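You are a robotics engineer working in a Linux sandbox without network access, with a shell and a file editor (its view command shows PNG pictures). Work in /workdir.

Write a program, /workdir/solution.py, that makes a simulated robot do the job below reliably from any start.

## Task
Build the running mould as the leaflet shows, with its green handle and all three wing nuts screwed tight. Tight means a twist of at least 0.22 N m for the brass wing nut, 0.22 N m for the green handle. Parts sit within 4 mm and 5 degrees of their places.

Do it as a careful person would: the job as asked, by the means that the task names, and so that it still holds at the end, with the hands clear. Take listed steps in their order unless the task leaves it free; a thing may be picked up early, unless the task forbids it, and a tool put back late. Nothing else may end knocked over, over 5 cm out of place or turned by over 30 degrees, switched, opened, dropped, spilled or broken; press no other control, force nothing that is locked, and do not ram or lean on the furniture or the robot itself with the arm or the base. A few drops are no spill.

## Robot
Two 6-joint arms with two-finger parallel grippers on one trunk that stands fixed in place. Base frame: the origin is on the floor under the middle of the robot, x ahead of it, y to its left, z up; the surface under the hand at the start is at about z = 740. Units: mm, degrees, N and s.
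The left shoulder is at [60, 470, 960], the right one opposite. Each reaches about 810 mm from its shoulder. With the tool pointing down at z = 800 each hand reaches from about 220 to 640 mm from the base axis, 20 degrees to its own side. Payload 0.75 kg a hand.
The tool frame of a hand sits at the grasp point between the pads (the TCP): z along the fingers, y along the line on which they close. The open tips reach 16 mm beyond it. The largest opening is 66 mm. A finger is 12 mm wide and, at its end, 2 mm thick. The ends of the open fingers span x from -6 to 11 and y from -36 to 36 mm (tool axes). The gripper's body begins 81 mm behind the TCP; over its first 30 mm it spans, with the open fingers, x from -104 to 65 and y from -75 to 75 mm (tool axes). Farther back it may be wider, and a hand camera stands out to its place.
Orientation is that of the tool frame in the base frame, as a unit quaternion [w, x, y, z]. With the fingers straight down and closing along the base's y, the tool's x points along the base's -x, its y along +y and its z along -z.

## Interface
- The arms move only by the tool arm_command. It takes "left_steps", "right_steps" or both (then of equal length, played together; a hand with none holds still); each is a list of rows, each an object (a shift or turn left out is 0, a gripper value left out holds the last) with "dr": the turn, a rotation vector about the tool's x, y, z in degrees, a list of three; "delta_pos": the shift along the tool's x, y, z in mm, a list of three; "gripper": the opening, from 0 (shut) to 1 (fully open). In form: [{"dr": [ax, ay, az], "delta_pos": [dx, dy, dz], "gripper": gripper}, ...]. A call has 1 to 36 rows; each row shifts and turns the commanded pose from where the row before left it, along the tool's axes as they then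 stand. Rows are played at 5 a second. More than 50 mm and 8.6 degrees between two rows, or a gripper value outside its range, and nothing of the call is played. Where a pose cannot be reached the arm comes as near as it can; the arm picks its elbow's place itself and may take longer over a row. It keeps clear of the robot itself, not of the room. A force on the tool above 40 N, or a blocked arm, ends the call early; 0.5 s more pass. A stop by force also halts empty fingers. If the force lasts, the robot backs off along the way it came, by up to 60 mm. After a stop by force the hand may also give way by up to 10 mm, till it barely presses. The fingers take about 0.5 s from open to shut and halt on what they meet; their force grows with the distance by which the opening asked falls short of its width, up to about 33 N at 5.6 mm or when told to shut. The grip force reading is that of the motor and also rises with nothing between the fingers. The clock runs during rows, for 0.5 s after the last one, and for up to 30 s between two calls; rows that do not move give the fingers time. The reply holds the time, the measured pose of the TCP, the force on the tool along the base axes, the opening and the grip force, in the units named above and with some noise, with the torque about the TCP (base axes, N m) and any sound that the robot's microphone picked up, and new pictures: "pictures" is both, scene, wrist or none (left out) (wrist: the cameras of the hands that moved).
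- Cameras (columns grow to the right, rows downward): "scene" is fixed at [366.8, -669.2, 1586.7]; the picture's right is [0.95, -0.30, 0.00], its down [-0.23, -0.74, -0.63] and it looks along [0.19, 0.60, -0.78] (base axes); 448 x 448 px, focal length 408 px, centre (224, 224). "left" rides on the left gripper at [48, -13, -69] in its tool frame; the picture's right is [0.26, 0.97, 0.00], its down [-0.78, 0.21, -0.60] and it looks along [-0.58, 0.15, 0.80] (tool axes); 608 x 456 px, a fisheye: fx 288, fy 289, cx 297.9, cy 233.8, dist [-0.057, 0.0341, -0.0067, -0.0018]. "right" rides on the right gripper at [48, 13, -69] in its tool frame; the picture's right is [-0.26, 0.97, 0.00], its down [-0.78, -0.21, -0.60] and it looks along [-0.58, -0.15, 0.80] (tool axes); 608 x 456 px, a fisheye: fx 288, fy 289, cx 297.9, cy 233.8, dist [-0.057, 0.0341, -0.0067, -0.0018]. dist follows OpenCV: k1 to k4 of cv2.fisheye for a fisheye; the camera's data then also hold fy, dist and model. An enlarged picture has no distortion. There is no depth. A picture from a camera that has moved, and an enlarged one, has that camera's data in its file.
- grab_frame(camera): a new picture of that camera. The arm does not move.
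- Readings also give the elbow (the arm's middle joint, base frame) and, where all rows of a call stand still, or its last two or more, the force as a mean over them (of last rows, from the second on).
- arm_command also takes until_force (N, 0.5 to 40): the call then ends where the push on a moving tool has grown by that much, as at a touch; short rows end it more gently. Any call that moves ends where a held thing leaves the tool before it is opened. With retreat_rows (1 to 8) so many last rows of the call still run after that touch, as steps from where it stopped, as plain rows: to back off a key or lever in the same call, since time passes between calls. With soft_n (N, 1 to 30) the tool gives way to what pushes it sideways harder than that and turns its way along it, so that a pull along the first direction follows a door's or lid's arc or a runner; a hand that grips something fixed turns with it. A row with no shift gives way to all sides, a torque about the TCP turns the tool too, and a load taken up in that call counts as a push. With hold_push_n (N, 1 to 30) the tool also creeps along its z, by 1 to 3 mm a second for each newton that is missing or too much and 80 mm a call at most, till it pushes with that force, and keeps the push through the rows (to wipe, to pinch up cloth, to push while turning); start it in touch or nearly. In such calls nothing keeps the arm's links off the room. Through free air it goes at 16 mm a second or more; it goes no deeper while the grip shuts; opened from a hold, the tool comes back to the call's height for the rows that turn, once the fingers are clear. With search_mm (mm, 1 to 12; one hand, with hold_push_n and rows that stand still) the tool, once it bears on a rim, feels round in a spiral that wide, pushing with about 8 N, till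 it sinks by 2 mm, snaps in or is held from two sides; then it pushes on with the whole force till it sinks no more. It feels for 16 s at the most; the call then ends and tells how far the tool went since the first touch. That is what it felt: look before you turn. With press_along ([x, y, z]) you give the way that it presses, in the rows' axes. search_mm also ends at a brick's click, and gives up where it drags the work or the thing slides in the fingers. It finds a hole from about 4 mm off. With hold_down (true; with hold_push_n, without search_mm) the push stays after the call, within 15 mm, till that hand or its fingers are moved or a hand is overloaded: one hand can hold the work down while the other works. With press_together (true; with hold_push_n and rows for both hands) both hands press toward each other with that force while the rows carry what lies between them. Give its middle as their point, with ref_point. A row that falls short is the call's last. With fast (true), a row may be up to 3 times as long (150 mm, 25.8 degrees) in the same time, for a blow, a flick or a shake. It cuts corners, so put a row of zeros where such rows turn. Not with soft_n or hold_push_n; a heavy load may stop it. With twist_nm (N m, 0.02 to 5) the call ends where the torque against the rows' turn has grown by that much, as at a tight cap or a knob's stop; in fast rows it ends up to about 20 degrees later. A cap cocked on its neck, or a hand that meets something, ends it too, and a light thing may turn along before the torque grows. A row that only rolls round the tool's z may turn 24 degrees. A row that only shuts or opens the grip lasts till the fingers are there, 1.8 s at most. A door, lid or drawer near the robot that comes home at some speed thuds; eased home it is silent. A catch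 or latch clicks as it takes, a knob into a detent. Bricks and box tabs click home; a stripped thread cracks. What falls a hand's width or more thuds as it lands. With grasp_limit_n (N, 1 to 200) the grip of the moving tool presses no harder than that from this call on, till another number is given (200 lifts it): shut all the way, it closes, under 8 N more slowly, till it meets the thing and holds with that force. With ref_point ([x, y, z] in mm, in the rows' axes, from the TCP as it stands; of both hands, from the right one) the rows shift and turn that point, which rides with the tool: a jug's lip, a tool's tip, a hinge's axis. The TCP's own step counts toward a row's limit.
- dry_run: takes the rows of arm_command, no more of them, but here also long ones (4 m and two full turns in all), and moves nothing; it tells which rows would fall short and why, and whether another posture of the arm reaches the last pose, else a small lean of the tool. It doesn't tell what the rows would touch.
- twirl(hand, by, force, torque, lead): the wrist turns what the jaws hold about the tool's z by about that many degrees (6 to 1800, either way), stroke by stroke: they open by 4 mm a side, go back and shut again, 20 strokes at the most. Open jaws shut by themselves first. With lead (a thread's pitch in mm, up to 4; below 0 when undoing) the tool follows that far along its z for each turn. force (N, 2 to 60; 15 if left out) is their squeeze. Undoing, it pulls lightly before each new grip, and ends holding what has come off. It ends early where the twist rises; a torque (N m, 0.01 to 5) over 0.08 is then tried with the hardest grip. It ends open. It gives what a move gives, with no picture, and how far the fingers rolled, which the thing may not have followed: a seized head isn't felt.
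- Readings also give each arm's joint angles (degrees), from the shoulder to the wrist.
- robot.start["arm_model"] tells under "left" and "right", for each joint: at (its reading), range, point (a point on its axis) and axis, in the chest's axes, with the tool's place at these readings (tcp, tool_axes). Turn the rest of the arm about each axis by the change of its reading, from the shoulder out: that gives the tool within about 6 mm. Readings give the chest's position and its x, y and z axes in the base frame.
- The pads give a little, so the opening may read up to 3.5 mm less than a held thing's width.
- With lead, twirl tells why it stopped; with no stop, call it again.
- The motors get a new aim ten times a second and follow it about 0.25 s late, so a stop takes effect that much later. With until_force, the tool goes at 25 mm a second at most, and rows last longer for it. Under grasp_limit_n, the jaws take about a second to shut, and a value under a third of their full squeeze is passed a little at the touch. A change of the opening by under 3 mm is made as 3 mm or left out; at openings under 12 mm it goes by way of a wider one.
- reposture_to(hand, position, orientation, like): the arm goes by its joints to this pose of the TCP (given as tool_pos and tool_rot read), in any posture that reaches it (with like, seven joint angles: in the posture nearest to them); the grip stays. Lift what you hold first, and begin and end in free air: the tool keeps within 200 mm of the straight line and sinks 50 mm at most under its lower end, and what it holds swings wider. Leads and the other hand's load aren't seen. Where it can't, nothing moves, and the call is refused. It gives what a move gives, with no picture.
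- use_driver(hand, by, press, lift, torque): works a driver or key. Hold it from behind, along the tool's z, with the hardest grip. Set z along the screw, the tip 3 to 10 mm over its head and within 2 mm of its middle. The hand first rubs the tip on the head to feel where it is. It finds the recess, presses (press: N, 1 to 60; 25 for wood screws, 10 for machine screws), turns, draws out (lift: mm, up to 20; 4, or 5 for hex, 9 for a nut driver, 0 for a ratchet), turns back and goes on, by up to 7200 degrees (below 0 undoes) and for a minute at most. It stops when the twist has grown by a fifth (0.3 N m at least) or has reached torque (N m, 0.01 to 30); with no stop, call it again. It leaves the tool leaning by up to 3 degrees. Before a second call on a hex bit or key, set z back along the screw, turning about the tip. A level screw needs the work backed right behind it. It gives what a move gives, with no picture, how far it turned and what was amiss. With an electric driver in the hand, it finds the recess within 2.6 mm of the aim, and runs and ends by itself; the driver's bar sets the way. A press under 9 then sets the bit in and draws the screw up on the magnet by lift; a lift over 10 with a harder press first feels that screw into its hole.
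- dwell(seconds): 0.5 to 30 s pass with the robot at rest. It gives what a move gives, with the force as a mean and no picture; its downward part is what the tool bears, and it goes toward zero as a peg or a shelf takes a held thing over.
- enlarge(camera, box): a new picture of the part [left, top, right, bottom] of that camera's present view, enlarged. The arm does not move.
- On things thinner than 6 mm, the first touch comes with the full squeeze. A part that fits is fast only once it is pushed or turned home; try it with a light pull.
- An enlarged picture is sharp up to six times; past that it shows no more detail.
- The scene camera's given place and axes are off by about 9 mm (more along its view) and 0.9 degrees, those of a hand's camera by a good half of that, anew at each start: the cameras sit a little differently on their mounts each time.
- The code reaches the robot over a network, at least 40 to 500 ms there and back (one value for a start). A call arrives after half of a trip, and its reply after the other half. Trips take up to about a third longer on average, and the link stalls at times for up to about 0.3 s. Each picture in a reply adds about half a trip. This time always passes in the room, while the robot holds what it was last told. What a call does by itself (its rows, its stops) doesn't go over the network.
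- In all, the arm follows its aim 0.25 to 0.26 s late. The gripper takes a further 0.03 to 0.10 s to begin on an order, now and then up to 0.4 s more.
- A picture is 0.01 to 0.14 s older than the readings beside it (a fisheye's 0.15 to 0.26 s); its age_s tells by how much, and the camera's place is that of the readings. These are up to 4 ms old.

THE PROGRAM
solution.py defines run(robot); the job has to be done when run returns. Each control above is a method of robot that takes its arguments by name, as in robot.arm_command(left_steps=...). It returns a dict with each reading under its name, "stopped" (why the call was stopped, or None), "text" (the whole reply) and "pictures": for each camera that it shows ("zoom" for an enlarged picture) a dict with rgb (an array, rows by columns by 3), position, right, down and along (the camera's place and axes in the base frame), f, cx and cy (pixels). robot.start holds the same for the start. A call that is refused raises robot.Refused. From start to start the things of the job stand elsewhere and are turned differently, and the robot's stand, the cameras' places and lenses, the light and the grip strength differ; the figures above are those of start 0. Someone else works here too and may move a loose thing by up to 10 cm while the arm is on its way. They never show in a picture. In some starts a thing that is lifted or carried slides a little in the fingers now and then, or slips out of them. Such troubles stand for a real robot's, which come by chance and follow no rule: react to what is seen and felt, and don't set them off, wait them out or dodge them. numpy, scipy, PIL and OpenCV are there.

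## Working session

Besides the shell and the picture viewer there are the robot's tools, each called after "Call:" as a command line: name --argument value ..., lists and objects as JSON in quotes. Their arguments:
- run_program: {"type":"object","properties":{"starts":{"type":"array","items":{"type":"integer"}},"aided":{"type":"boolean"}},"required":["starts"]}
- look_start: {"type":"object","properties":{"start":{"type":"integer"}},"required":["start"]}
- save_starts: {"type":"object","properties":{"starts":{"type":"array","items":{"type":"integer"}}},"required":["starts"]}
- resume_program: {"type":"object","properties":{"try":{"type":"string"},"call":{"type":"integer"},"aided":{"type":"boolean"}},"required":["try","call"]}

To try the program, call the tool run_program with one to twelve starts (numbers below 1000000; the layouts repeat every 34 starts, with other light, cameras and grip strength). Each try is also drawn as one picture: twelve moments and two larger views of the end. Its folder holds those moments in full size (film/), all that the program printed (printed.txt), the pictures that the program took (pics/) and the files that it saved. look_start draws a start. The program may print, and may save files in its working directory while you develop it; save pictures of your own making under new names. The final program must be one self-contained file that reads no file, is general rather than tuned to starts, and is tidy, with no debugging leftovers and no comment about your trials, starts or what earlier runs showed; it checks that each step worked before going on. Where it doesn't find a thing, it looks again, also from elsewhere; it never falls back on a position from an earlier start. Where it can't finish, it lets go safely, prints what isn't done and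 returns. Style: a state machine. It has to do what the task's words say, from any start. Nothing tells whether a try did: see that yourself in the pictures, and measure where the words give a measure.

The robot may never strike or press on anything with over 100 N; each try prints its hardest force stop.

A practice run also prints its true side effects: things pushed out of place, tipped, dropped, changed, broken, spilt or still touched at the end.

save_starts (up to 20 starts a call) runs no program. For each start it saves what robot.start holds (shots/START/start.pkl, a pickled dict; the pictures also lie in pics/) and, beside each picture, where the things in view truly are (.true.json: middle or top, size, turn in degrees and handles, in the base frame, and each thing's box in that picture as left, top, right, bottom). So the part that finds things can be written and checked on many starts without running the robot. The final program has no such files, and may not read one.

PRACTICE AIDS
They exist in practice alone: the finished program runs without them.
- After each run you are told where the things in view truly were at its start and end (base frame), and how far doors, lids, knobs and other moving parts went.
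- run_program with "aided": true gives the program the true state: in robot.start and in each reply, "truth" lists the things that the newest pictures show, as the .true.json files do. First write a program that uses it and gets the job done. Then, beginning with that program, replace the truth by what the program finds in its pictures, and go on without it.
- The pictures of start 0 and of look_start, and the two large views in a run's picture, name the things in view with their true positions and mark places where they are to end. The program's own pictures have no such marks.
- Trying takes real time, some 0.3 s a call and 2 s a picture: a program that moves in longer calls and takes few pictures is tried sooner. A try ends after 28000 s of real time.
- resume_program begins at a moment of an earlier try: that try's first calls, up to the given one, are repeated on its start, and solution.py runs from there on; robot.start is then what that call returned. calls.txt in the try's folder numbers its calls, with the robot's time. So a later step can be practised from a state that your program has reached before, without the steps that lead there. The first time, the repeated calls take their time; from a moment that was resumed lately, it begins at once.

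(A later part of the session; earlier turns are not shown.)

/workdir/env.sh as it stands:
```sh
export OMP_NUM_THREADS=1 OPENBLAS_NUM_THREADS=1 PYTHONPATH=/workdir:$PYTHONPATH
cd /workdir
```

```bash
. /workdir/env.sh; cd /workdir; cat src/p5*.py src/p6*.py
```

```text
# ---------------------------------------------------------------- moving about

PARK = np.array([-30, -35, 120, 0, 90, 0.0])
SURVEY = np.array([[-13, -14, 129, -21, 51, -59], [-6, -12, 127, -20, 54, -106], [-5, 18, 94, -23, 56, -52],
                   [41, 24, 92, -63, 80, -106], [42, 43, 61, -53, 98, -128], [56, 45, 51, -42, 54, -128],
                   [33, 28, 76, -24, 52, -148], [36, 17, 106, 65, 56, 9], [55, 10, 99, -9, 79, 41],
                   [15, 17, 82, 6, 64, 149], [-12, 10, 108, 55, 35, 133]], float)
FAR = 40.0


class Setback(Exception):
    """A move that did not work; the state machine looks again and tries once more."""


class Stopped(Setback):
    """The robot has ended a move early."""


def separation(a, b):
    """How far two bodies are apart, up to FAR; below 0 where they meet."""
    least = FAR
    if norm(a.centre - b.centre) < a.shape.radius + b.shape.radius + FAR:
        for one, other in ((a, b), (b, a)):
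            points = apply(inv(other.T) @ one.T, one.shape.skin)
            points = points[(np.abs(points - other.shape.centre) < other.shape.half + FAR).all(1)]
            if len(points):
                least = min(least, float(other.shape.distance(points).min()))
    return least


def limb_gap(limbs, body):
    if norm(limbs - body.centre).min() > body.shape.radius + LIMB + FAR:
        return FAR
    return float(body.shape.distance(apply(inv(body.T), limbs)).min() - LIMB)


def arm_gap(arm, q, moving, other, their_q):
    """How near an arm and the bodies that move with it come to the other arm."""
    limbs, theirs, their_hand = arm.limbs(q), other.limbs(their_q), other.hand(other.tool(their_q))
    return min(norm(limbs[:, None] - theirs).min() - 2 * LIMB, limb_gap(limbs, their_hand),
               *(min(limb_gap(theirs, body), separation(body, their_hand)) for body in moving))


def room(arm, q, moving, bodies):
    """How near an arm and the bodies that move with it come to these bodies on the bench."""
    limbs = arm.limbs(q)
    least = min(limbs[:, 2].min() - LIMB - BENCH, FAR)
    for body in bodies:
        least = min(least, *(separation(part, body) for part in moving), limb_gap(limbs, body))
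    return float(least)


def lowest(body):
    return float(apply(body.T, body.shape.corners)[:, 2].min() - BENCH)


class Rig:
    """Both arms and the things on the bench: moves that keep clear of them, and pictures."""

    def __init__(self, robot):
        self.robot = robot
        self.arms = [Arm(name, robot.start) for name in ('left', 'right')]
        self.bodies, self.reserved, self.bench = [], [], None
        self.random = np.random.default_rng(0)

    def other(self, arm):
        return self.arms[arm is self.arms[0]]

    def others(self, *bodies):
        return [body for body in self.bodies if body not in bodies]

    def named(self, name):
        return [body for body in self.bodies if body.name == name]

    def call(self, control, **arguments):
        try:
            reply = getattr(self.robot, control)(**arguments)
        except self.robot.Refused as refusal:
            raise Setback(f'{control} was refused: {refusal}') from refusal
        if 'left_tool_pos' in reply:
            for arm in self.arms:
                arm.read(reply)
                if arm.load:
                    arm.load.T = arm.tool() @ arm.hold
        return reply

    def play(self, arm, aims, **options):
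        """Sends the arm's aim through these joint angles, one row each."""
        aims = [aim for a, b in zip([arm.aim] + aims, aims) for aim in arm.bridge(a, b)]
        for first in range(0, len(aims), 36):
            adrift, arm.adrift = arm.adrift, True
            try:
                reply = self.call('arm_command', **{arm.name + '_steps': [arm.row(aim) for aim in aims[first:first + 36]]}, **options)
                if reply['stopped']:
                    raise Stopped(f'the {arm.name} arm was stopped: {reply["stopped"]}')
            except Setback:
                arm.told(arm.aim_for(arm.q))
                raise
            arm.adrift = adrift
        return reply

    def follow(self, arm, path, pace=1.0, relax=True):
        """Leads the readings through these postures, at this share of the full speed.

        Relaxed, the arm ends with no strain on its joints' friction, so that it stays where it is.
        """
        aims, start = [], arm.q
        for goal in path:
            count = int(np.ceil(arm.effort(start, goal) / pace))
            way = np.clip((goal - start) / 0.06, -1, 1)
            shares = np.linspace(0, 1, max(count, 1) + 1)[1:]
            if goal is path[-1] and count > 1:
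                shares = np.r_[shares[:-1], 1 - 0.45 / count, 1 - 0.12 / count, 1]
            aims += [arm.aim_for(q, way) for q in start + shares[:, None] * (goal - start)]
            start = goal
        return self.play(arm, aims + aims[-1:] + [aims[-1], arm.aim_for(start)] * relax)

    def resume(self, arm):
        """Tells the arm its aim anew, as after a stop; it has to stand in free air."""
        arm.told(arm.aim_for(arm.q))
        self.call('reposture_to', hand=arm.name, position=arm.sent[:3, 3].tolist(), like=np.insert(arm.aim, 2, 0).tolist(),
                  orientation=Rotation.from_matrix(arm.sent[:3, :3]).as_quat()[[3, 0, 1, 2]].tolist())
        arm.adrift = False

    def posture(self, arm, T):
        q = arm.postures(T)
        if np.isnan(q).any():
            raise Setback(f'the {arm.name} arm cannot reach {T[:3, 3].round()}')
        return q

    def line(self, arm, T, speed=60.0):
        """Moves the tool straight to a pose at so many mm a second."""
        start = arm.tool()
        count = int(max(np.array(gap(start, T)) / [15, 6])) + 1
        path = [self.posture(arm, blend(start, T, share)) for share in np.linspace(0, 1, count + 1)[1:]]
        if np.abs(np.diff([arm.q] + path, axis=0)).max() > 60:
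            raise Setback(f'the {arm.name} wrist would have to flip')
        return self.follow(arm, path, speed / 225)

    def settle(self, arm, T, within=0.8, tries=5, tips=circle(15, 3, 10)):
        """Corrects the aim till these points of the tool stand where they are at T; tells the miss."""
        goal = self.posture(arm, T)
        for attempt in range(tries + 1):
            miss = norm((apply(arm.tool(), tips) - apply(T, tips)) * [1, 1, 0.6]).max()
            if miss < within or attempt == tries:
                return miss
            self.follow(arm, [arm.spared(goal)], 0.2)

    def view(self, arm):
        picture = self.call('grab_frame', camera=arm.name)['pictures'][arm.name]
        view = View(picture, arm.camera(), [arm.hand(whole=False), self.other(arm).hand()])
        view.arm, view.q, view.width = arm, arm.q, arm.width
        return view

    def clearance(self, arm, q):
        """How near the arm and its load come to the bench, the things on it and the other arm."""
        T, other = arm.tool(q), self.other(arm)
        moving = [arm.hand(T)] + ([arm.load.at(T @ arm.hold)] if arm.load else [])
        return min(room(arm, q, moving, self.others(arm.load)), *map(lowest, moving), arm_gap(arm, q, moving, other, other.q))

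    def passable(self, arm, path, ends, margin):
        """Whether a path keeps the margin, or near its ends no less than they have."""
        counts = [int(3 * arm.effort(a, b)) + 2 for a, b in zip(path, path[1:])]
        steps = np.vstack([np.linspace(a, b, n)[1:] for a, b, n in zip(path, path[1:], counts)])
        for index in self.random.permutation(len(steps) - 1):
            needed = min(margin, ends[0] + 2 * index - 1, ends[1] + 2 * (len(steps) - index - 2) - 1)
            if self.clearance(arm, steps[index]) < needed:
                return False
        return True

    def route(self, arm, goal):
        """Postures that lead to the goal over and round everything."""
        ends = self.clearance(arm, arm.q), self.clearance(arm, goal)
        for margin in (30, 15):
            for attempt in range(40):
                rise = (0, 50, 100, 170)[attempt % 4]
                via = [arm.raised(arm.q, rise), arm.raised(goal, rise)] if rise else []
                if attempt >= 4:
                    middle = (arm.q + goal) / 2 + self.random.normal(size=6) * [10, 0, 0, 20, 20, 30]
                    middle[1:3] += self.random.uniform(0, 0.8, 2) * (PARK - middle)[1:3]
                    via.insert(len(via) // 2, np.clip(middle, LIMITS[:, 0] + 10, LIMITS[:, 1] - 10))
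                if self.passable(arm, [arm.q] + via + [goal], ends, margin):
                    return via + [goal]
        raise Setback(f'no free way for the {arm.name} arm')

    def go(self, arm, goal):
        if arm.adrift and self.clearance(arm, arm.q) > 10:
            self.resume(arm)
        if np.abs(goal - arm.q).max() > 1.5:
            self.follow(arm, self.route(arm, goal), 0.7 if arm.load else 1.0)

    def grip(self, arm, opening, **options):
        arm.opening = float(np.clip(opening, 0, OPEN))
        self.play(arm, [arm.aim] * 3, **options)

    def survey(self, vary=0.0):
        """Pictures of the whole bench from high above it, in postures varied by so many degrees."""
        views = []
        for arm in self.arms:
            self.go(arm, PARK)
        for arm in [arm for arm in self.arms if not arm.load]:
            for q in SURVEY:
                self.follow(arm, [q + vary * self.random.uniform(-1, 1, 6) * [0.5, 0, 0, 1, 1, 2]])
                self.play(arm, [arm.aim] * 2)
                views.append(self.view(arm))
            self.follow(arm, [PARK])
        return views


# ---------------------------------------------------------------- finding things

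WORK_AREA = np.array([[170.0, -680.0], [830.0, 680.0]])
LEAFLET_AREA = np.array([[600.0, -450.0], [1000.0, 450.0]])
ON_BENCH = slack([10, 10, 0.4], [0.5, 0.5, 15])
SLACKS = dict(template=slack([10, 10, 6], [8, 8, 15]), nut=slack([10, 10, 1], [4, 4, 15]), handle=slack([10, 10, 1], [4, 4, 15]))
LIES = dict(
    slipper=[(np.eye(3), 0)], rest=[(np.eye(3), 0)], leaflet=[(np.eye(3), 0)],
    stock=[(np.eye(3), 0), (ry(90), 0), (ry(-90), 0)],
    brace=[(np.eye(3), 0), (rx(90), 0)],
    nut=[(rx(90), -0.5), (np.eye(3), 0)],
    handle=[(rx(77), 0), (np.eye(3), 0)],
    template=[(ry(roll), 0) for roll in (-69, 90, 180, -25, 0, 25, 55, 125, -45, -90, -125)]
    + [(rx(pitch), 0) for pitch in (-13, -7, 7, 13)] + [(np.eye(3), 12), (ry(-75), 8), (ry(-59), 0)])


def ramp(value, low, high):
    return np.clip((value - low) / (high - low), 0, 1)


def colours(view):
    """For each kind of thing, how much each pixel looks like it; the bench's colour is the measure."""
    if 'colours' not in view.cache:
        light = np.log(cv2.GaussianBlur(view.rgb.astype(np.float32), (0, 0), 0.7) + 6)
        bench = bench_pixels(view)[1]
        red, green, blue = np.moveaxis(light - (np.median(light[bench], 0) if bench.sum() > 2000 else np.log([66, 108, 115])), 2, 0)
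        warm, yellow = (red - green).astype(np.float32), (green - blue).astype(np.float32)
        brace = ramp(warm - yellow, 0.6, 0.76)
        stock = ramp(yellow - warm, -0.48, -0.38) * ramp(yellow, 0.18, 0.28) * ramp(warm, 0.45, 0.6) * ramp(green, -0.7, -0.4)
        wood = ramp(warm, 0.55, 0.65) * ramp(yellow, 0.08, 0.16) * (1 - brace) * (1 - 0.7 * stock)
        nut = ramp(yellow - 0.5 * warm, 0.02, 0.2) * ramp(warm, 0.25, 0.45)
        found = dict(
            brace=brace, stock=stock, slipper=wood, rest=wood, nut=nut,
            handle=ramp(yellow, 0.15, 0.27) * ramp(warm, 0.5, 0.35),
            template=np.maximum(ramp(warm, 0.3, 0.48), ramp(warm - green, 0.4, 0.6)) * ramp(yellow, 0.17, 0.1)
            * ramp(warm, 0.72, 0.6) * ramp(green, -0.9, -0.6),
            leaflet=ramp(warm, 0.35, 0.5) * ramp(green, 0, 0.3),
            bench=ramp(warm, 0.45, 0.25) * ramp(yellow, 0.2, 0.1) * ramp(warm - green, 0.6, 0.4))
        view.cache['colours'] = {name: (255 * image).astype(np.uint8) for name, image in found.items()}
    return view.cache['colours']


def open_pixels(view, bodies):
    """Where a picture shows the room with neither the robot nor these bodies in the way."""
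    pixels = np.moveaxis(np.mgrid[2:view.size[1]:4, 2:view.size[0]:4][::-1], 0, 2) - 0.5
    ends = view.centre + 900 * view.rays(pixels).reshape(-1, 3)
    free = view.sees(ends, bodies).reshape(pixels.shape[:2]).astype(np.uint8)
    return cv2.resize(cv2.erode(free, disc(3)), tuple(view.size), interpolation=cv2.INTER_NEAREST)


def bench_outline(views):
    """The corners of the bench top, as far as the views show it."""
    shown = sum(bench_map(view)[1] for view in views) > 1.5
    shown = cv2.morphologyEx(shown.astype(np.uint8), cv2.MORPH_OPEN, disc(15))
    corners = cv2.convexHull(np.argwhere(shown).astype(np.int32))[:, 0] * MAP_STEP + MAP_CORNER
    return Shape().solid(np.vstack([np.insert(corners, 2, z, 1) for z in (0, 2000)])).done(500)


def colour_volume(views, name, corner, cells, step, known):
    """For each cell of a grid: the share of the views that show the thing's colour there, not the bench."""
    flat = (np.moveaxis(np.indices(cells[:2] + (1,)), 0, 3)[:, :, 0] * step + corner).astype(np.float32)
    shown, against = np.zeros((2,) + cells, np.float32)
    for view in views:
        evidence = np.dstack([colours(view)[name], colours(view)['bench']]) * open_pixels(view, known)[..., None]
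        for level in range(cells[2]):
            points = flat[::2, ::2] + level * step * Z
            coarse = np.dstack([view.project(points), ramp(norm(points - view.centre), 800, 300) / 255]).astype(np.float32)
            fine = cv2.warpAffine(coarse, np.eye(2, 3) * 2, cells[1::-1], borderMode=cv2.BORDER_REPLICATE)
            seen = cv2.remap(evidence, fine[..., :2].copy(), None, cv2.INTER_LINEAR)
            shown[..., level] += fine[..., 2] * seen[..., 0]
            against[..., level] += fine[..., 2] * seen[..., 1]
    return shown / (shown + 2 * against + 0.1 + 0.03 * len(views))


@functools.cache
def probes(name):
    """Points within a thing's shape, and points just outside it."""
    shape = SHAPES[name]
    rim = np.clip(shape.radius / 6, 4, 12)
    points = shape.centre + np.random.default_rng(0).uniform(-1, 1, (40000, 3)) * (shape.half + 2 * rim)
    if name == 'leaflet':
        points = points[(points[:, 2] > 0) & (points[:, 2] < 20) & (points[:, 1] < -50)]
    distance = shape.distance(points)
    return points[distance < 0][:120], points[(distance > 0.6 * rim) & (distance < 1.4 * rim)][:120]


def resting(shape, R, place, lift=0.0):
    """The pose of a shape that is turned by R and lies on the bench with its middle over a place."""
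    p = np.append(place[:2], 0) - R @ shape.centre
    return pose(R, [p[0], p[1], BENCH + lift - (shape.corners @ R[2]).min()])


def guesses(views, name, region, bench, known, most):
    """The poses on the bench that best match where the thing's colour is seen."""
    shape, (inner, outer) = SHAPES[name], probes(name)
    step = 3.0 if shape.radius < 40 else 4.0
    tall = max(apply(resting(shape, R, Z, lift), inner)[:, 2].max() - BENCH for R, lift in LIES[name])
    corner = np.append(region[0] - shape.radius - 20, BENCH + 1.5)
    cells = tuple(np.ceil(np.append(region[1] + shape.radius + 20 - corner[:2], tall + 14) / step).astype(int) + 1)
    volume = colour_volume(views, name, corner, cells, step, known)
    span = int(min(shape.radius / 2, 100 if name == 'leaflet' else 30) / step)
    near = cv2.dilate(cv2.blur(volume.max(2), (3, 3)), disc(2 * span + 1))
    places = np.argwhere(near[::2, ::2] > 0.25) * 2
    spots = np.insert(places * step + corner[:2], 2, BENCH, 1)
    places = places[((spots[:, :2] >= region[0]) & (spots[:, :2] <= region[1])).all(1)
                    & (bench.distance(spots) < {'rest': -35, 'slipper': -25, 'leaflet': 100}.get(name, 0))]
    strides, volume, found = np.array([cells[1] * cells[2], cells[2], 1]), volume.ravel(), []
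    patches = places // (8 if name == 'template' else 2) @ [1000, 1]
    for (R, lift), yaw in itertools.product(LIES[name], range(0, 360, 24 if shape.radius < 40 else 5)):
        T, score = resting(shape, rz(yaw) @ R, np.zeros(2), lift), 0
        for points, weight in ((inner, 1), (outer, -0.6)):
            offsets = np.rint((apply(T, points) - [0, 0, corner[2]]) / step).astype(int)
            offsets = offsets[(offsets[:, 2] >= 0) & (offsets[:, 2] < cells[2])] @ strides
            score = score + weight * volume.take(places[:, :1] * strides[0] + places[:, 1:] * strides[1] + offsets, mode='clip').mean(1)
        order = np.argsort(-score)
        for index in order[np.sort(np.unique(patches[order], return_index=True)[1])[:12]]:
            found.append((score[index], shifted(T, np.append(places[index] * step + corner[:2], 0))))
    chosen = []
    for score, T in sorted(found, key=lambda f: -f[0]):
        if len(chosen) == most or score < 0.12:
            break
        apart = np.array([norm(apply(T, inner[:12]) - apply(other, inner[:12])).mean() for other in chosen])
        if (apart > 2.5 * step).all() and (apart < 1.5 * shape.radius).sum() < 10:
            chosen.append(T)
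    return chosen


def nearest_views(views, body, known, most):
    """The views that show most of a body, and largest."""
    points = apply(body.T, probes(body.name)[0][:30])
    worth = [view.sees(points, known).mean() / norm(view.centre - body.centre) for view in views]
    return [views[i] for i in np.argsort(worth)[::-1][:most] if worth[i] > 0]


def colour_share(views, body, known):
    """Of what the views show where the body is taken to be: the share that has its colour."""
    points, shares = apply(body.T, probes(body.name)[0]), []
    for view in views:
        column, row = np.rint(view.project(points[view.sees(points, known)])).astype(int).T
        shares.append((colours(view)[body.name][row, column] + 255.0 - colours(view)['bench'][row, column]) / 510)
    return float(np.concatenate(shares + [[0]]).mean())


def refine(views, body, known, reaches=(8, 4, 2), loose=None):
    """Fits the body to the views; returns how well they agree with it, from 0 to 1."""
    edges, count = fit(views, {body: SLACKS.get(body.name, ON_BENCH) if loose is None else loose}, known, reaches)[body]
    return edges * count / (count + 3) * colour_share(views, body, known)


def find(views, name, region, bench, known, count=1):
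    """Up to count things of this name, apart from the known ones; the best first."""
    scored = []
    for T in guesses(views, name, region, bench, known, 30 if name == 'template' else 8 + 6 * count):
        body = Body(name, SHAPES[name], T)
        scored.append((refine(nearest_views(views, body, known, 4), body, known, (12, 8, 4, 2)), body))
    found = []
    for score, body in sorted(scored, key=lambda s: -s[0]):
        sure = sum(other.score > 0.6 for other in found) >= count
        if len(found) < count + 2 and not sure and score > 0.2 and not any(overlap(body, other) for other in found + known):
            body = polish(views, body, known)
            found += [] if any(overlap(body, other) for other in found + known) else [body]
    return sorted((body for body in found if body.score > 0.38), key=lambda body: -body.score)[:count]


def overlap(body, other):
    return (other.shape.distance(apply(inv(other.T) @ body.T, probes(body.name)[0])) < 0).mean() > 0.25


def polish(views, body, known, rounds=3):
    """The best fit among a body's pose and the poses that are easily mistaken for it."""
    views = nearest_views(views, body, known, 6)
    if body.shape.radius < 40:
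        twins = [turned(body.T, rz(yaw), body.centre) for yaw in range(0, 360, 45)]
    else:
        twins = [body.T] + [body.T @ pose(None, way * 6 * np.eye(3)[body.shape.half.argmax()]) for way in (-1, 1)]
        if body.name in ('rest', 'leaflet'):
            twins += [body.T @ pose(None, way * np.eye(3)[body.shape.half[:2].argmin()]) for way in (-21, -14, -7, 7, 14, 21)]
        if body.name == 'leaflet':
            twins += [body.T @ pose(None, way * X) for way in (-45, -30, -15, 15, 30, 45)]
        if body.name == 'slipper':
            twins += [turned(T, rz(180), body.centre) for T in twins]
        if body.name == 'template':
            twins += [turned(body.T, rmat(roll * body.T[:3, 1]), body.centre) for roll in (-10, 10)]
            twins += [body.T @ pose(rz(180), [0, y, 0]) for y in (137, 157, 177)]
    twins = [body.at(T) for T in twins]
    for twin in twins:
        twin.score = refine(views, twin, known, (5, 3, 2, 2))
    best = max(twins, key=lambda twin: twin.score)
    again = rounds > 1 and best.score < 0.6 and norm(best.centre - body.centre) > 4
    return polish(views, best, known, rounds - 1) if again else best
```

```bash
. /workdir/env.sh; cd /workdir; cat src/p7*.py
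```

```text
# ---------------------------------------------------------------- grasps and the order of moves

class Grasp:
    """The tool's pose in a part's frame. Only a final grasp can put the part in its place."""

    def __init__(self, contact, approach, closing, depth, width, final, cost):
        self.T = frame(approach, closing, contact) @ pose(None, [-PAD_X, 0, depth - TIP])
        self.width, self.final, self.cost = width, final, cost
        self.opening = min(width + 17, OPEN)

    def at(self, T):
        grasp = copy.copy(self)
        grasp.T = T
        return grasp


def fan(contact, approach, closing, depth, width, tilts, final=False, cost=0.0):
    """Grasps at one place, tilted about the line on which the fingers close, either way round."""
    return [Grasp(contact, rmat(tilt * closing) @ approach, way * closing, depth, width, final, cost + abs(tilt) / 200)
            for tilt in tilts for way in (1, -1)]


def on_axis(height, depth, width):
    """Grasps from above with the part's axis on that of the wrist."""
    return [Grasp([0, way * PAD_X, height], -Z, way * X, depth, width, True, 0) for way in (1, -1)]


TILTS = (0, -15, 15, -30, 30, -45, 45, -57, 57)
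GRASPS = dict(
    slipper=fan([4, 0, 10], -Z, Y, 5, 50, TILTS, True) + fan([19, 0, 29], -Z, Y, 7, 44, TILTS, True, 0.2),
    stock=fan([0, 10, 58], -Z, X, 12, 18, TILTS[:5], True) + fan([0, 55, 58], -Z, X, 12, 18, TILTS)
    + [g for side in (-X, X) for g in fan([0, 83, 52.5], side, Z, 5, 35, (0, -30, 30), cost=0.5)],
    brace=fan([0, 0, 8], -Z, Y, 4.5, 24, TILTS[:5], True) + fan([0, 0, 8.5], -Z, Y, 4, 24, TILTS[5:], True)
    + [g for x in (-55, 55) for g in fan([x, 0, 8], -Z, Y, 4.2, 24, (0, -25, 25, -45, 45), cost=0.7)]
    + [g for side in (-Y, Y) for g in fan([30, 0, 5.8], side, Z, 7, 11.6, (0, -30, 30), cost=0.5)],
    nut=on_axis(15, 9, 41) + fan([0, 0, 14.6], -Z, X, 3.6, 41, (-45, 45, -135, 135))
    + fan([0, 0, 14.6], -Z, X, 4.5, 41, (-65, 65, -90, 90, -115, 115)) + fan([0, 0, 14.6], -Z, X, 3, 41, (-35, 35, -145, 145), cost=0.3)
    + fan([0, 1, 5], -Y, Z, 3, 11, TILTS, cost=1),
    handle=on_axis(32, 9, 36) + fan([0, 0, 32], -Z, X, 8, 36, (-22, 22, -38, 38, -52, 52, -77, 77, -105, 105, -125, 125))
    + fan([0, 0, 22], -Y, Z, 5, 44, TILTS, cost=0.7),
    template=[g for y in (60, 82, 104) for g in fan([0, y, 64], -Z, X, 6, 23, TILTS, True, abs(y - 82) / 100)]
    + [g for y, z in ((63, 50.8), (82, 52), (101, 50.8)) for g in fan([10.5, y, z], -X, Z, 7.5, 41, (0, -20, 20, -40, 40))]
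    + [g for y in (55, 82, 109) for g in fan([-10.5, y, 64], X, Z, 9, 16, (0, -20, 20, -40, 40), cost=abs(y - 82) / 100)]
    + [g for y in (60, 104) for g in fan([0, y, 62], Z, X, 5, 23, (0, -20, 20, -40, 40))])


@functools.cache
def crowding(name, grasp):
    """A cost for how near the part comes to the hand's camera."""
    room = SHAPES[name].distance(apply(grasp.T, [[48, 0, -69]]))[0]
    return 3 * ramp(room, 65, 20) ** 2 if room > 15 else np.inf


def way_in(T):
    """The direction in which open fingers come down on a part without touching it."""
    return unit(T[..., :3, 1] * T[..., 2:3, 1] - Z)


def backed(T, by, aloft=False):
    """The tool so far back on its way to a part that lies on the bench or is held aloft."""
    return shifted(T, -by * np.where(np.asarray(aloft)[..., None], T[..., :3, 2], way_in(T)))


RISE = 45.0
COMFORT = np.array([30, 9, 30, 50, 30, 45])


def strain(arm, tools, aloft=False, fine=False):
    """How awkward it is for the arm to come down to these tool poses; inf where it cannot. Fine work needs a bent elbow."""
    q, above = arm.postures(tools), arm.postures(backed(tools, RISE, aloft))
    margin = np.minimum(q - LIMITS[:, 0], LIMITS[:, 1] - q)
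    cost = (ramp(margin, COMFORT, 0) ** 2).sum(-1) + (np.abs(q - above).max(-1) / 40) ** 2 + (q[..., 3] / 170) ** 2
    cost = cost + fine * (np.maximum(65 - q[..., 2], 0) / 18) ** 2
    return np.where(np.isfinite(cost) & (margin > 1.5).all(-1), cost, np.inf)


def grasp_strain(arm, grasp, poses, aloft=False, fine=False):
    """The strain of a grasp on a part at these poses; inf where the fingers would meet the bench."""
    tools, cost = poses @ grasp.T, np.full(len(poses), np.inf)
    aloft, fine = np.broadcast_arrays(aloft, fine, cost)[:2]
    heights = (tools[:, 2, :3] @ hand_shape(round(grasp.opening)).corners.T).min(1) + tools[:, 2, 3] - BENCH
    usable = (heights > 0.3) & (aloft | (np.abs(tools[:, 2, 1]) < 0.75))
    cost[usable] = strain(arm, tools[usable], aloft[usable], fine[usable])
    return cost


def tightness(arm, T, opening, bodies, ghosts=(), aloft=False):
    """A cost for how near the hand comes to things on its way to a pose; inf if it is too near."""
    least = FAR
    for back in (0, 20, RISE):
        tool = backed(T, back, aloft)
        q, hand = arm.postures(tool), [arm.hand(tool, opening)]
        if np.isnan(q).any():
            return np.inf
        least = min(least, room(arm, q, hand, bodies) - back / 10, room(arm, q, hand, ghosts) - 18)
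    return 2 * ramp(least, 10, 1) ** 2 if least > 1 else np.inf


def aliases(body):
    """The poses that a part has as well; a round part's x axis is made level."""
    if body.name != 'handle':
        return np.array([body.T, body.T @ pose(rx(180), [0, 0, 11.6])][:2 if body.name == 'brace' else 1])
    axis = body.T[:3, 2]
    if axis[2] > 0.9:
        return np.array([body.T @ pose(rz(yaw)) for yaw in range(0, 180, 15)])
    return frame(axis, Z, body.T[:3, 3])[None]


def picking_cost(rig, body, others):
    """The cost of the easiest grasp on a part as it lies among others."""
    poses, best = aliases(body), np.inf
    options = [(cost + grasp.cost + crowding(body.name, grasp), arm, T, grasp) for arm in rig.arms for grasp in GRASPS[body.name]
               for cost, T in zip(grasp_strain(arm, grasp, poses), poses)]
    for cost, arm, T, grasp in sorted(options, key=lambda option: option[0]):
        if cost < best:
            best = min(best, cost + tightness(arm, T @ grasp.T, grasp.opening, others))
    return best


GRID = 5.0


def free_room(bench, bodies):
    """Functions of places on the bench: how far from its rim, and how far from these bodies."""
    size = ((WORK_AREA[1] - WORK_AREA[0]) / GRID).astype(int) + 40

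    def cells(points):
        return np.clip(np.rint((points[..., :2] - WORK_AREA[0]) / GRID).astype(np.int32) + 20, 0, size - 1)

    def distances(outlines, inside):
        free = np.full(size, 1 - inside, np.uint8)
        for outline in outlines:
            cv2.fillConvexPoly(free, cv2.convexHull(cells(outline)[:, ::-1].copy()), inside)
        table = GRID * np.minimum(cv2.distanceTransform(free, cv2.DIST_L2, 5), 100)
        return lambda points: table[tuple(np.moveaxis(cells(points), -1, 0))]

    return distances([bench.corners], 1), distances([apply(body.T, body.shape.corners) for body in bodies], 0)


def spread(poses, points):
    """These points at each of these poses."""
    return points @ poses[:, :3, :3].transpose(0, 2, 1) + poses[:, None, :3, 3]


def lying_about(shape, turns, step):
    """Poses all over the near part of the bench."""
    places = np.mgrid[220:640:step, -560:561:step, :1].reshape(3, -1).T
    return np.vstack([shifted(np.repeat(resting(shape, R, np.zeros(2))[None], len(places), 0), places) for R in turns])


STABLE = dict(slipper=[np.eye(3)], stock=[np.eye(3)], brace=[np.eye(3)], nut=[np.eye(3), rx(90)],
              handle=[np.eye(3), rx(77)], template=[ry(90), ry(-69)])


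def set_downs(rig, body):
    """Poses in which a part may be put down on the way, and a cost for the lack of room there."""
    poses = lying_about(body.shape, [rz(yaw) @ R for R in STABLE[body.name] for yaw in range(0, 360, 30)], 40)
    rim, things = free_room(rig.bench, [other for other in rig.bodies + rig.reserved if other is not body])
    points = spread(poses, probes(body.name)[1][:30])
    rim, things = rim(points).min(1), things(points).min(1)
    cost = 1.5 * ramp(things, 100, 10) ** 2 + ramp(rim, 50, 10) ** 2 + norm(poses[:, :2, 3] - body.centre[:2]) / 700
    return poses[(rim > 15) & (things > 15)], cost[(rim > 15) & (things > 15)]


@functools.cache
def meeting_poses(name):
    """Poses in the air between the arms, where one hand may take a part from the other."""
    turns = Rotation.random(900, rng=0).as_matrix()
    places = np.random.default_rng(0).uniform([300, -50, BENCH + 170], [460, 50, BENCH + 240], (len(turns), 3))
    return np.array([pose(R, p - R @ SHAPES[name].centre) for R, p in zip(turns, places)])


@functools.cache
def clash(giving, taking):
    """A cost for how close two hands come with these grasps on one part."""
    if not taking.final:
        return np.inf
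    giver, taker = (Body('', hand_shape(round(g.opening)), g.T) for g in (giving, taking))
    least = min(separation(giver.at(shifted(giver.T, -a * giver.T[:3, 2])), taker.at(shifted(taker.T, -b * taker.T[:3, 2])))
                for a, b in ((0, 0), (20, 0), (0, 20)))
    return 2 * ramp(least, 25, 6) ** 2 if least > 6 else np.inf


START, GOAL, DOWN, AIR = range(4)
DEAD_END = 20.0
Step = collections.namedtuple('Step', 'arm kind T grasp')


class Plan:
    """The cheapest chain of grasps, set-downs and handovers that takes a part to one of its goals.

    Each step is an arm with a grasp on the part at a pose. Collisions are checked only along the
    cheapest chain, and then the search is repeated, till a chain holds. Ghosts are what will stand
    on the bench when the part is needed, and some parts will be gone by then. A plan that puts the
    part aside is carried out before that, and ends at its first set-down.
    """

    def __init__(self, rig, body, goals, goal_costs=0.0, ghosts=(), aside=False, gone=()):
        self.rig, self.body, self.ghosts, self.aside, self.gone = rig, body, ghosts, aside, gone
        self.holder = next((k for k, arm in enumerate(rig.arms) if arm.load is body), None)
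        self.grasps = GRASPS[body.name] + [arm.grasp for arm in rig.arms if arm.load is body]
        downs, down_costs = set_downs(rig, body)
        groups = [aliases(body), np.array(goals), downs,
                  meeting_poses(body.name)[:0 if body.name in ('slipper', 'nut', 'handle') else None]]
        self.poses, self.kind = np.vstack(groups), np.repeat(range(4), [len(group) for group in groups])
        self.extra = np.zeros(len(self.poses))
        self.extra[self.kind == GOAL], self.extra[self.kind == DOWN] = goal_costs, down_costs
        self.cost = np.empty((2, len(self.poses), len(self.grasps)), np.float32)
        fine = (self.kind == GOAL) & (body.name != 'slipper')
        for index, grasp in enumerate(self.grasps):
            for k, arm in enumerate(rig.arms):
                self.cost[k, :, index] = grasp_strain(arm, grasp, self.poses, self.kind == AIR, fine)
            self.cost[:, (self.kind == GOAL) & (not grasp.final), index] = np.inf
            self.cost[..., index] += (grasp.cost + crowding(body.name, grasp)) * (index < len(GRASPS[body.name]))
        self.checked = set()
        self.total, self.steps = self.search()

    def cheapest(self):
        """The cheapest chain as far as is known: its cost, and the arm, pose and grasp of each step, as numbers."""
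        count, cost = len(GRASPS[self.body.name]), self.cost
        ends, air = np.flatnonzero((self.kind == GOAL) | (self.kind == DOWN)), np.flatnonzero(self.kind == AIR)
        passing = np.full((2, len(self.grasps), count), np.inf)
        for (k, given), taken in itertools.product(np.argwhere(np.isfinite(cost[:, air]).any(1)), range(count)):
            passing[k, given, taken] = 2 + clash(self.grasps[given], self.grasps[taken])
            if np.isfinite(passing[k, given, taken]):
                passing[k, given, taken] += (cost[k, air, given] + cost[1 - k, air, taken]).min()
        lying = np.where(self.kind == GOAL, self.extra, np.inf)
        for last in [False] * 3 + [True]:
            if last and self.aside:
                lying = np.where(self.kind == DOWN, np.minimum(lying, self.extra + DEAD_END), np.inf)
            putting = (cost[:, ends] + lying[ends, None]).min(1)
            once = np.minimum(putting, (passing + putting[::-1, None, :count]).min(2))
            holding = np.minimum(putting, (passing + once[::-1, None, :count]).min(2))
            taking = self.extra + 2 + (cost + holding[:, None])[..., :count].min((0, 2))
            lying = np.where(self.kind == START if last else self.kind != GOAL, taking, lying)

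        def take(node):
            k, index = np.unravel_index((cost[:, node] + holding)[:, :count].argmin(), (2, count))
            return k, node, index

        if self.holder is None:
            chain = [take(lying[self.kind == START].argmin())]
            total = lying[chain[0][1]]
        else:
            chain, total = [(self.holder, 0, count)], holding[self.holder, count]
        while np.isfinite(total) and len(chain) < 12:
            k, _, index = chain[-1]
            if holding[k, index] < putting[k, index]:
                taken = (passing[k, index] + once[1 - k, :count]).argmin()
                node = air[(cost[k, air, index] + cost[1 - k, air, taken]).argmin()]
                chain += [(k, node, index), (1 - k, node, taken)]
                continue
            node = ends[(cost[k, ends, index] + lying[ends]).argmin()]
            chain.append((k, node, index))
            if self.kind[node] == GOAL or self.aside:
                return total, chain[self.holder is not None:]
            chain.append(take(node))
        return np.inf, []

    def tightness(self, k, node, index):
        grasp, kind = self.grasps[index], self.kind[node]
        if self.ghosts and kind == GOAL:
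            return 0.0
        return tightness(self.rig.arms[k], self.poses[node] @ grasp.T, grasp.opening, self.rig.others(self.body, *self.gone),
                         self.ghosts if kind == DOWN or not self.aside else (), kind == AIR)

    def search(self):
        """The cost and the steps of the cheapest chain that holds; no steps if there is none."""
        for _ in range(150):
            (total, chain), before = self.cheapest(), self.cost.copy()
            first = self.holder is None and not self.checked
            starts = [tuple(step) for step in np.argwhere(np.isfinite(self.cost[:, self.kind == START]))] if first else []
            for step in set(chain + starts) - self.checked:
                self.cost[step] += self.tightness(*step)
                self.checked.add(step)
            for given, taken in zip(chain, chain[1:]):
                if self.kind[given[1]] == AIR == self.kind[taken[1]] and not self.can_meet(given, taken):
                    self.cost[:, given[1]] = np.inf
            if all(self.cost[step] < before[step] + 0.1 for step in chain):
                return total, [Step(self.rig.arms[k], self.kind[node], self.poses[node], self.grasps[index]) for k, node, index in chain]
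        return np.inf, []

    def can_meet(self, *steps):
        (giver, p), (taker, q) = ((self.rig.arms[k], self.rig.arms[k].postures(self.poses[node] @ self.grasps[index].T))
                                  for k, node, index in steps)
        return min(norm(giver.limbs(p)[:, None] - taker.limbs(q)).min() - 2 * LIMB, limb_gap(giver.limbs(p), taker.hand(taker.tool(q))),
                   limb_gap(taker.limbs(q), giver.hand(giver.tool(p)))) > 30


def touches(spots, tilts):
    """Tool poses, leaning at random between these tilts, in which shut fingertips touch one of the spots from above."""
    random = np.random.default_rng(0)
    while True:
        T = pose(rz(random.uniform(0, 360)) @ ry(180 - random.uniform(*tilts)) @ rz(random.uniform(0, 360))) @ pose(None, [-PAD_X, 0, -TIP])
        yield shifted(T, spots[random.integers(len(spots))] - apply(T, hand_shape(0).corners)[:, 2].min() * Z)


FACES = dict(slipper=[[-60, 0, 17.6], [60, 0, 17.6]], stock=[[-9, 55, 50], [9, 55, 50]], brace=[[0, 0, 0], [0, 0, 11.6], [0, 12, 6]],
             template=[[11.5, 83, 50], [9.5, 83, 43], [0, 75, 70], [0, 75, 72]], nut=[[0, 7, 4.6]], handle=[[0, 18, 33], [0, 0, 44]])


def best_slide(rig, body):
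    """The arm, the pose of its fingertips on a part, and the shift by which they slide it to where a hand can take it."""
    others, shifts, shares = rig.others(body), [], np.linspace(0, 1, 7)
    apart = np.array([separation(body, other) for other in others])
    for by in np.vstack([circle(length, 16) for length in (50, 80, 120, 160)]):
        way = [body.at(shifted(body.T, share * by)) for share in shares[1:]]
        clear = all((np.array([separation(twin, other) for other in others]) > np.minimum(apart + 0.2 * share * norm(by) - 1, 18)).all()
                    for twin, share in zip(way, shares[1:]))
        if clear and rig.bench.distance(apply(way[-1].T, body.shape.corners) + Z).max() < -10:
            barred = ramp(min((separation(way[-1], ghost) for ghost in rig.reserved), default=FAR), FAR, 20)
            shifts.append((picking_cost(rig, way[-1], others) + 2 * barred + norm(by) / 150, by))
    spots = apply(aliases(body)[0], FACES[body.name])
    tools = np.array(list(itertools.islice(touches(spots[spots[:, 2].argmax()][None], (0, 60)), 600)))
    for cost, by in sorted((shift for shift in shifts if np.isfinite(shift[0])), key=lambda shift: shift[0])[:8]:
        options = [(cost, arm, T) for arm in rig.arms
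                   for cost, T in zip(sum(strain(arm, shifted(tools, share * by), fine=True) for share in (0, 0.5, 1)), tools)]
        for cost, arm, T in sorted((option for option in options if np.isfinite(option[0])), key=lambda option: option[0])[:80]:
            if separation(arm.hand(shifted(T, 8 * Z), 0), body) > 3 and all(
                    tightness(arm, shifted(T, share * by), 0, others) < 0.5 for share in shares[::2]):
                return arm, T, by
    return None


# ---------------------------------------------------------------- where the parts belong

State = enum.Enum('State', 'SURVEY PREPARE SLIPPER STOCK TEMPLATE HANDLE LOW_BRACE HIGH_BRACE LOW_NUT HIGH_NUT STOCK_NUT '
                           'CHECK RECOVER GIVE_UP DONE')
Place = collections.namedtuple('Place', 'part stud seats')
Stud = collections.namedtuple('Stud', 'part top')
STUDS = dict(centre=Stud('slipper', [*CENTRE_STUD, 78.9]), low=Stud('slipper', [*LOW_STUD, 90.8]),
             high=Stud('slipper', [*HIGH_STUD, 102.8]), stock=Stud('stock', [*(STOCK_STUD - CENTRE_STUD), 102.7]))


def seats(spot, z, yaws=(0,)):
    return np.array([pose(rz(yaw), [*spot, z]) for yaw in yaws])


def brace_seats(post, stud, z):
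    return seats((post + stud)[:2] / 2, z, azimuth(stud - post) + np.array([0, 180]))


ANY_WAY = range(0, 360, 30)
PLACES = {
    State.SLIPPER: Place('slipper', None, seats((0, 0), 0)),
    State.STOCK: Place('stock', 'centre', seats(CENTRE_STUD, 0)),
    State.TEMPLATE: Place('template', 'centre', seats(CENTRE_STUD, 0)),
    State.HANDLE: Place('handle', 'centre', seats(CENTRE_STUD, 72, ANY_WAY)),
    State.LOW_BRACE: Place('brace', 'low', brace_seats(LOW_STUD, STOCK_STUD, 71.8)),
    State.HIGH_BRACE: Place('brace', 'high', brace_seats(HIGH_STUD, STOCK_STUD, 83.8)),
    State.LOW_NUT: Place('nut', 'low', seats(LOW_STUD, 83.6, ANY_WAY)),
    State.HIGH_NUT: Place('nut', 'high', seats(HIGH_STUD, 95.6, ANY_WAY)),
    State.STOCK_NUT: Place('nut', 'stock', seats(STOCK_STUD, 95.6, ANY_WAY))}
SCREWS = ('handle', 'nut')
ELBOW_ROOM = 24.0


def ghosts(site, before=None):
    """The mould as it will stand on a site before this step, or in the end."""
    return [Body(place.part, SHAPES[place.part], site @ place.seats[0])
            for state, place in PLACES.items() if before is None or state.value < before.value]


@functools.cache
def props(state):
    """Tool poses, in the slipper's frame, in which shut fingertips hold the mould down while a hand turns this screw."""
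    mould = ghosts(np.eye(4), State(state.value + 1))
    turning = Shape().lathe(0, 0, [(45, 0), (65, 75)]).lathe(0, 0, [(100, 85), (100, 400)]).done(20)
    mould.append(Body('', turning, shifted(mould[-1].T, 15 * Z * (state is State.HANDLE))))
    spots = [[x, y, 17.6] for x in (-64, 64) for y in (-10, 10)]
    if state is State.HANDLE:
        spots += [[x, y, top] for x, top in ((-117, 71.8), (117, 83.8)) for y in (-12, 12)]
    else:
        spots += [[0, -35, 70], [0, 75, 72]] + [apply(body.T, [x, 0, 11.6]) for body in mould if body.name == 'brace' for x in (-50, 0, 50)]

    def clear(T):
        hands = [Body('', hand_shape(0), backed(shifted(T, rise * Z), back, True)) for rise, back in ((6, 0), (12, 25), (12, RISE))]
        return all(separation(hand, body) > 5 and apply(hand.T, hand.shape.corners)[:, 2].min() > 15 for hand in hands for body in mould)

    return np.array(list(itertools.islice(filter(clear, touches(spots, (15, 58))), 300)))


def upright_strain(arm, places):
    """The strain of standing straight above these places with the wrist's roll in mid range."""
    outward = unit((places - arm.shoulder) * [1, 1, 0])
    tools = np.zeros((len(places), 4, 4))
    tools[:, :3], tools[:, 3, 3] = np.stack([-outward, np.cross(Z, outward), 0 * outward - Z, places], 2), 1
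    return strain(arm, tools, fine=True)


def screwing_strain(rig, sites, state, held):
    """How awkward it is on each site for one arm to turn a screw, and for the other to hold the mould if it is to be held."""
    screws, costs = spread(sites, PLACES[state].seats[:1, :3, 3] + (37 if state is State.HANDLE else 22) * Z)[:, 0], []
    for arm in rig.arms:
        costs.append(2 * upright_strain(arm, screws))
        able = np.isfinite(costs[-1])
        if held and able.any():
            costs[-1][able] += np.min([strain(rig.other(arm), sites[able] @ T, True) for T in props(state)[:150]], 0)
    return np.minimum(*costs)


def sites(rig, slipper):
    """Unlike poses for the slipper at which the arms can build the mould, and their rough costs; the best first."""
    poses = np.vstack([[slipper.T], lying_about(slipper.shape, [rz(yaw) for yaw in range(0, 360, 10)], 20)])
    cost = np.r_[0, 2 + norm(poses[1:, :2, 3] - slipper.T[:2, 3]) / 700]
    base = np.mgrid[-130:131:20, -25:26:50, :1].reshape(3, -1).T
    outline = np.vstack([base, np.mgrid[-9:10:18, -46:176:17, :1].reshape(3, -1).T])
    rim, fixtures = (f(spread(poses, outline)).min(1) for f in free_room(rig.bench, [b for b in rig.bodies if b.name not in GRASPS]))
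    cost = cost + np.where((rim > 10) & (fixtures > 35), 2 * ramp(rim, 35, 10) ** 2 + 3 * ramp(fixtures, 110, 35) ** 2, np.inf)
    poses, cost = poses[np.isfinite(cost)], cost[np.isfinite(cost)]
    for body in rig.others(slipper):
        if body.name in GRASPS:
            apart = free_room(rig.bench, [body])[1](spread(poses, base if body.name == 'stock' else outline)).min(1)
            cost = cost + np.where(apart < ELBOW_ROOM + GRID, 5 if body.name == 'template' else 3, 1.5 * ramp(apart, 90, ELBOW_ROOM) ** 2)
    screws = [state for state, place in PLACES.items() if place.part in SCREWS]
    bound = cost + sum(screwing_strain(rig, poses, state, False) for state in screws)
    best = np.argsort(bound)[:min(3000, np.isfinite(bound).sum())]
    poses, cost = poses[best], cost[best] + sum(screwing_strain(rig, poses[best], state, True) for state in screws)
    for name in ('stock', 'template', 'brace'):
        for place, body in zip([place for place in PLACES.values() if place.part == name], rig.named(name)):
            handed = name == 'template' and body.T[2, 2] < 0.8
            cost = cost + np.min([strain(arm, poses @ place.seats[0] @ grasp.T, fine=True) + grasp.cost + crowding(name, grasp)
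                                  + (2 + 2 * handed) * ((arm.side * body.T[1, 3] > 0) != handed)
                                  for arm in rig.arms for grasp in GRASPS[name] if grasp.final], 0)
    best = []
    for index in np.argsort(cost)[:np.isfinite(cost).sum()]:
        if len(best) < 12 and all((np.array(gap(poses[index], poses[other])) > (45, 25)).any() for other in best):
            best.append(index)
    return poses[best], cost[best]
```

```bash
. /workdir/env.sh; cd /workdir; cat src/p8*.py
```

```text
# ---------------------------------------------------------------- handling the parts

SEEN = 0.36
NEAR = 14.0


class Lost(Setback):
    """A part is not where it was taken to be."""

    def __init__(self, body, why):
        super().__init__(f'the {body.name} {why}')
        self.body = body


class Stuck(Setback):
    """No hand can get at a part."""

    def __init__(self, body):
        super().__init__(f'there is no free way to move the {body.name}')
        self.body = body


def levelled(T, z):
    return pose(rz(azimuth(T[:3, 0])), [T[0, 3], T[1, 3], z])


def best_fit(views, body, known, starts, loose, reaches=(8, 4, 2)):
    """Fits the body from each of these poses, leaves it at the best and returns its score."""
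    twins = [body.at(T) for T in starts]
    scores = [refine(views, twin, known, reaches, loose) for twin in twins]
    best = int(np.argmax(np.array(scores) + 0.01 * (np.arange(len(scores)) == 0)))
    body.T = twins[best].T
    return scores[best]


class Handler(Rig):
    """Looks for the parts, picks them up, passes them on and puts them down."""

    def glance(self, arm):
        """A picture from the arm at rest; it also tells how the load sits in the fingers."""
        self.play(arm, [arm.aim])
        view = self.view(arm)
        if arm.load:
            self.inspect(arm, view)
        return view

    def inspect(self, arm, view):
        body, tool = arm.load, arm.tool(view.q)
        if arm.width < 0.5 * arm.grasp.width:
            arm.load = None
            raise Lost(body, 'has slipped out of the fingers')
        loose, known = slack([3, 1, 3], [2, 6, 2], tool[:3, :3]), self.others(body)
        slides = [pose(None, by * X) for by in (0, -3, 3)]
        score = best_fit([view], body, known, [tool @ slide @ arm.hold for slide in slides], loose)
        if score < 0.85 * arm.sureness:
            slides = [pose(ry(tip), x * X + z * Z) for tip, x, z in itertools.product((0, -9, 9), (0, -6, 6), (0, -4, 4))]
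            score = best_fit([view], body, known, [body.T] + [tool @ slide @ arm.hold for slide in slides], loose)
        trace(self, 'inspect', body.name, f'{score:.2f}', difference(inv(tool) @ body.T, arm.hold), arm.width)
        arm.hold, arm.sureness = inv(tool) @ body.T, score
        arm.grasp = arm.grasp.at(inv(arm.hold))

    def confirm(self, view, body):
        """Fits a part that lies on the bench to a new picture."""
        before, known = body.T, self.others(body)
        score = refine([view], body, known)
        if score < 0.55:
            shifts = [shifted(before, by) for by in circle(4, 6)] + [shifted(before, by) for by in circle(9, 10)]
            score = best_fit([view], body, known, [body.T] + shifts, None)
        trace(self, 'confirm', body.name, f'{score:.2f}', difference(body.T, before))
        if score < SEEN:
            body.T = before
            raise Lost(body, 'is not where it was')

    def vantage(self, arm, body, distance, taken=()):
        """A posture from which the arm's camera sees a body well, and not as these views do."""
        cameras = []
        for bearing, height, roll in itertools.product(range(0, 360, 30), (45, 60, 80), range(0, 360, 30)):
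            back = rz(bearing) @ ry(-height) @ X
            if all(angle_between(back, view.centre - body.centre) > 30 for view in taken):
                cameras.append(frame(-back, rz(roll) @ X, body.centre + distance * back) @ pose(rx(-12)))
        cameras = np.array(cameras)
        tools = cameras @ inv(arm.eye())
        postures = arm.postures(tools)
        cost = strain(arm, tools) + np.nan_to_num(np.abs(postures - arm.q) @ [1, 1, 1, 0.5, 0.5, 0.3]) / 150
        points, found = apply(body.T, probes(body.name)[0][:40]), []
        for index in np.argsort(cost)[:min(40, np.isfinite(cost).sum())]:
            if self.clearance(arm, postures[index]) > 25:
                blinds = [arm.hand(tools[index], whole=False)] + ([arm.load.at(tools[index] @ arm.hold)] if arm.load else [])
                seen = View(arm.picture, cameras[index], blinds).sees(points, self.others(body, arm.load)).mean()
                found.append((cost[index] + 4 * (1 - seen), postures[index]))
        return min(found, key=lambda f: f[0], default=(np.inf, None))

    def look_round(self, body, count, distance):
        """Pictures of a body's place from several sides."""
        views = []
        for _ in range(count):
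            options = [(*self.vantage(arm, body, distance, views), arm) for arm in self.arms]
            cost, goal, arm = min(options, key=lambda option: option[0] + bool(option[2].load))
            if np.isfinite(cost):
                self.go(arm, goal)
                views.append(self.glance(arm))
        return views

    def review(self, views, bodies):
        """Fits these bodies to new views, and searches them for those that are not where they were."""
        doubts = {}
        for body in bodies:
            twin, known = body.at(body.T), self.others(body)
            near = nearest_views(views, twin, known, 6) if body.base is None else []
            score = refine(near, twin, known) if near else 1.0
            body.T = twin.T if score > SEEN else body.T
            if score < 0.55:
                doubts[body] = score
        for body, score in list(doubts.items()):
            known = self.others(*doubts, *(other for other in self.bodies if other.base is body))
            found = find(views, body.name, LEAFLET_AREA if body.name == 'leaflet' else WORK_AREA, self.bench, known)
            trace(self, 'doubt', body.name, score, *[x for f in found for x in (f.score, difference(f.T, body.T))])
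            if found and found[0].score > score:
                body.T = found[0].T
            elif score < SEEN and body.name in GRASPS:
                raise Lost(body, 'is nowhere to be seen')
            del doubts[body]

    def park(self, arm):
        self.go(arm, PARK)

    def reach(self, arm, T):
        """Takes the tool to a pose by a free way; the other arm makes room."""
        self.park(self.other(arm))
        self.go(arm, self.posture(arm, T))

    def place(self, arm, T, within=1.2, speed=60.0):
        self.line(arm, T, speed)
        return self.settle(arm, T, within, 3)

    def withdraw(self, arm, T):
        """Takes the tool straight away to a pose, or upwards as best it can."""
        if np.isfinite(arm.postures(T)).all():
            self.line(arm, T)
        else:
            self.follow(arm, [arm.raised(arm.q, RISE)], 0.2)

    def take(self, arm, body, grasp):
        """Closes the fingers on a part that they stand round."""
        self.grip(arm, 0)
        if not -6 < arm.width - grasp.width < 4:
            width = arm.width
            self.grip(arm, grasp.opening)
            raise Lost(body, f'was not gripped as meant: the fingers closed to {width:.0f} mm')
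        seen, meant = inv(arm.tool()) @ body.T, inv(grasp.T)
        tip = rvec(seen[:3, :3] @ meant[:3, :3].T)[1]
        slide = apply(seen @ grasp.T, np.zeros(3)) * [1, 0, 1]
        arm.load, arm.hold, arm.sureness = body, pose(ry(tip), slide) @ meant, 0.55
        arm.grasp = grasp.at(inv(arm.hold))

    def pick(self, arm, body, grasp):
        self.grip(arm, grasp.opening)
        self.reach(arm, backed(body.T @ grasp.T, RISE))
        self.confirm(self.glance(arm), body)
        self.place(arm, backed(body.T @ grasp.T, NEAR))
        self.confirm(self.glance(arm), body)
        self.line(arm, body.T @ grasp.T, 30)
        if self.settle(arm, body.T @ grasp.T, 0.8, 3) > 4:
            raise Lost(body, 'could not be reached: the fingers met something')
        self.take(arm, body, grasp)
        self.withdraw(arm, shifted(arm.tool(), RISE * Z))
        self.glance(arm)

    def let_go(self, arm, aloft=False):
        self.grip(arm, arm.grasp.opening)
        arm.load = None
        self.withdraw(arm, backed(arm.tool(), RISE, aloft))

    def put(self, arm, T):
        body = arm.load
        self.reach(arm, shifted(T, RISE * Z) @ inv(arm.hold))
        self.glance(arm)
        self.place(arm, shifted(T, 6 * Z) @ inv(arm.hold))
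        self.line(arm, shifted(T, -Z) @ inv(arm.hold), 15)
        self.let_go(arm)
        body.T = T
        self.confirm(self.glance(arm), body)

    def hand_over(self, giver, T, taker, grasp):
        body = giver.load
        self.reach(giver, T @ inv(giver.hold))
        self.glance(giver)
        self.grip(taker, grasp.opening)
        self.go(taker, self.posture(taker, backed(body.T @ grasp.T, RISE, True)))
        for back in (RISE, NEAR):
            self.place(taker, backed(body.T @ grasp.T, back, True))
            before = body.T
            score = refine([self.glance(taker)], body, self.others(body), loose=slack(2, 2))
            trace(self, 'taker sees', score, difference(body.T, before))
            giver.hold = inv(giver.tool()) @ (body.T if score > SEEN else before)
        self.place(taker, body.T @ grasp.T, 1.0, 30)
        self.take(taker, body, grasp)
        self.let_go(giver, True)
        self.glance(taker)

    def slide(self, body):
        """Lays shut fingertips on a part that no grasp gets at, and slides it along the bench."""
        way = best_slide(self, body)
        if not way:
            raise Stuck(body)
        arm, T, by = way
        trace(self, 'slide', body.name, arm.name, by, angle_between(T[:3, 2], -Z))
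        self.reach(arm, shifted(T, RISE * Z))
        before = body.centre
        self.confirm(self.glance(arm), body)
        T = shifted(T, body.centre - before)
        self.grip(arm, 0)
        self.place(arm, shifted(T, 8 * Z), 2)
        self.line(arm, shifted(T, -5 * Z), 15)
        self.line(arm, shifted(T, by - 5 * Z), 40)
        trace(self, 'slid', difference(arm.tool(), shifted(T, by))[:3])
        body.T = shifted(body.T, by)
        self.withdraw(arm, shifted(arm.tool(), RISE * Z))
        self.grip(arm, OPEN)
        self.review(self.look_round(body, 2, 200 + body.shape.radius), [body])

    def bring(self, body, goals, costs=0.0, ghosts=(), aside=False):
        """Moves a part till a hand holds it ready for the last step of its plan; returns that step."""
        for _ in range(10):
            steps = Plan(self, body, goals, costs, ghosts, aside).steps
            trace(self, body.name, show(steps))
            if not steps and any(arm.load is body for arm in self.arms):
                raise Stuck(body)
            if not steps:
                self.slide(body)
                continue
            step = steps[0]
            if len(steps) == 1:
                return step
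            if step.kind == START:
                body.T = step.T
                self.pick(step.arm, body, step.grasp)
            elif step.kind == DOWN:
                self.put(step.arm, step.T)
            else:
                self.hand_over(step.arm, step.T, steps[1].arm, steps[1].grasp)
        raise Setback(f'the {body.name} does not get to its place')
```

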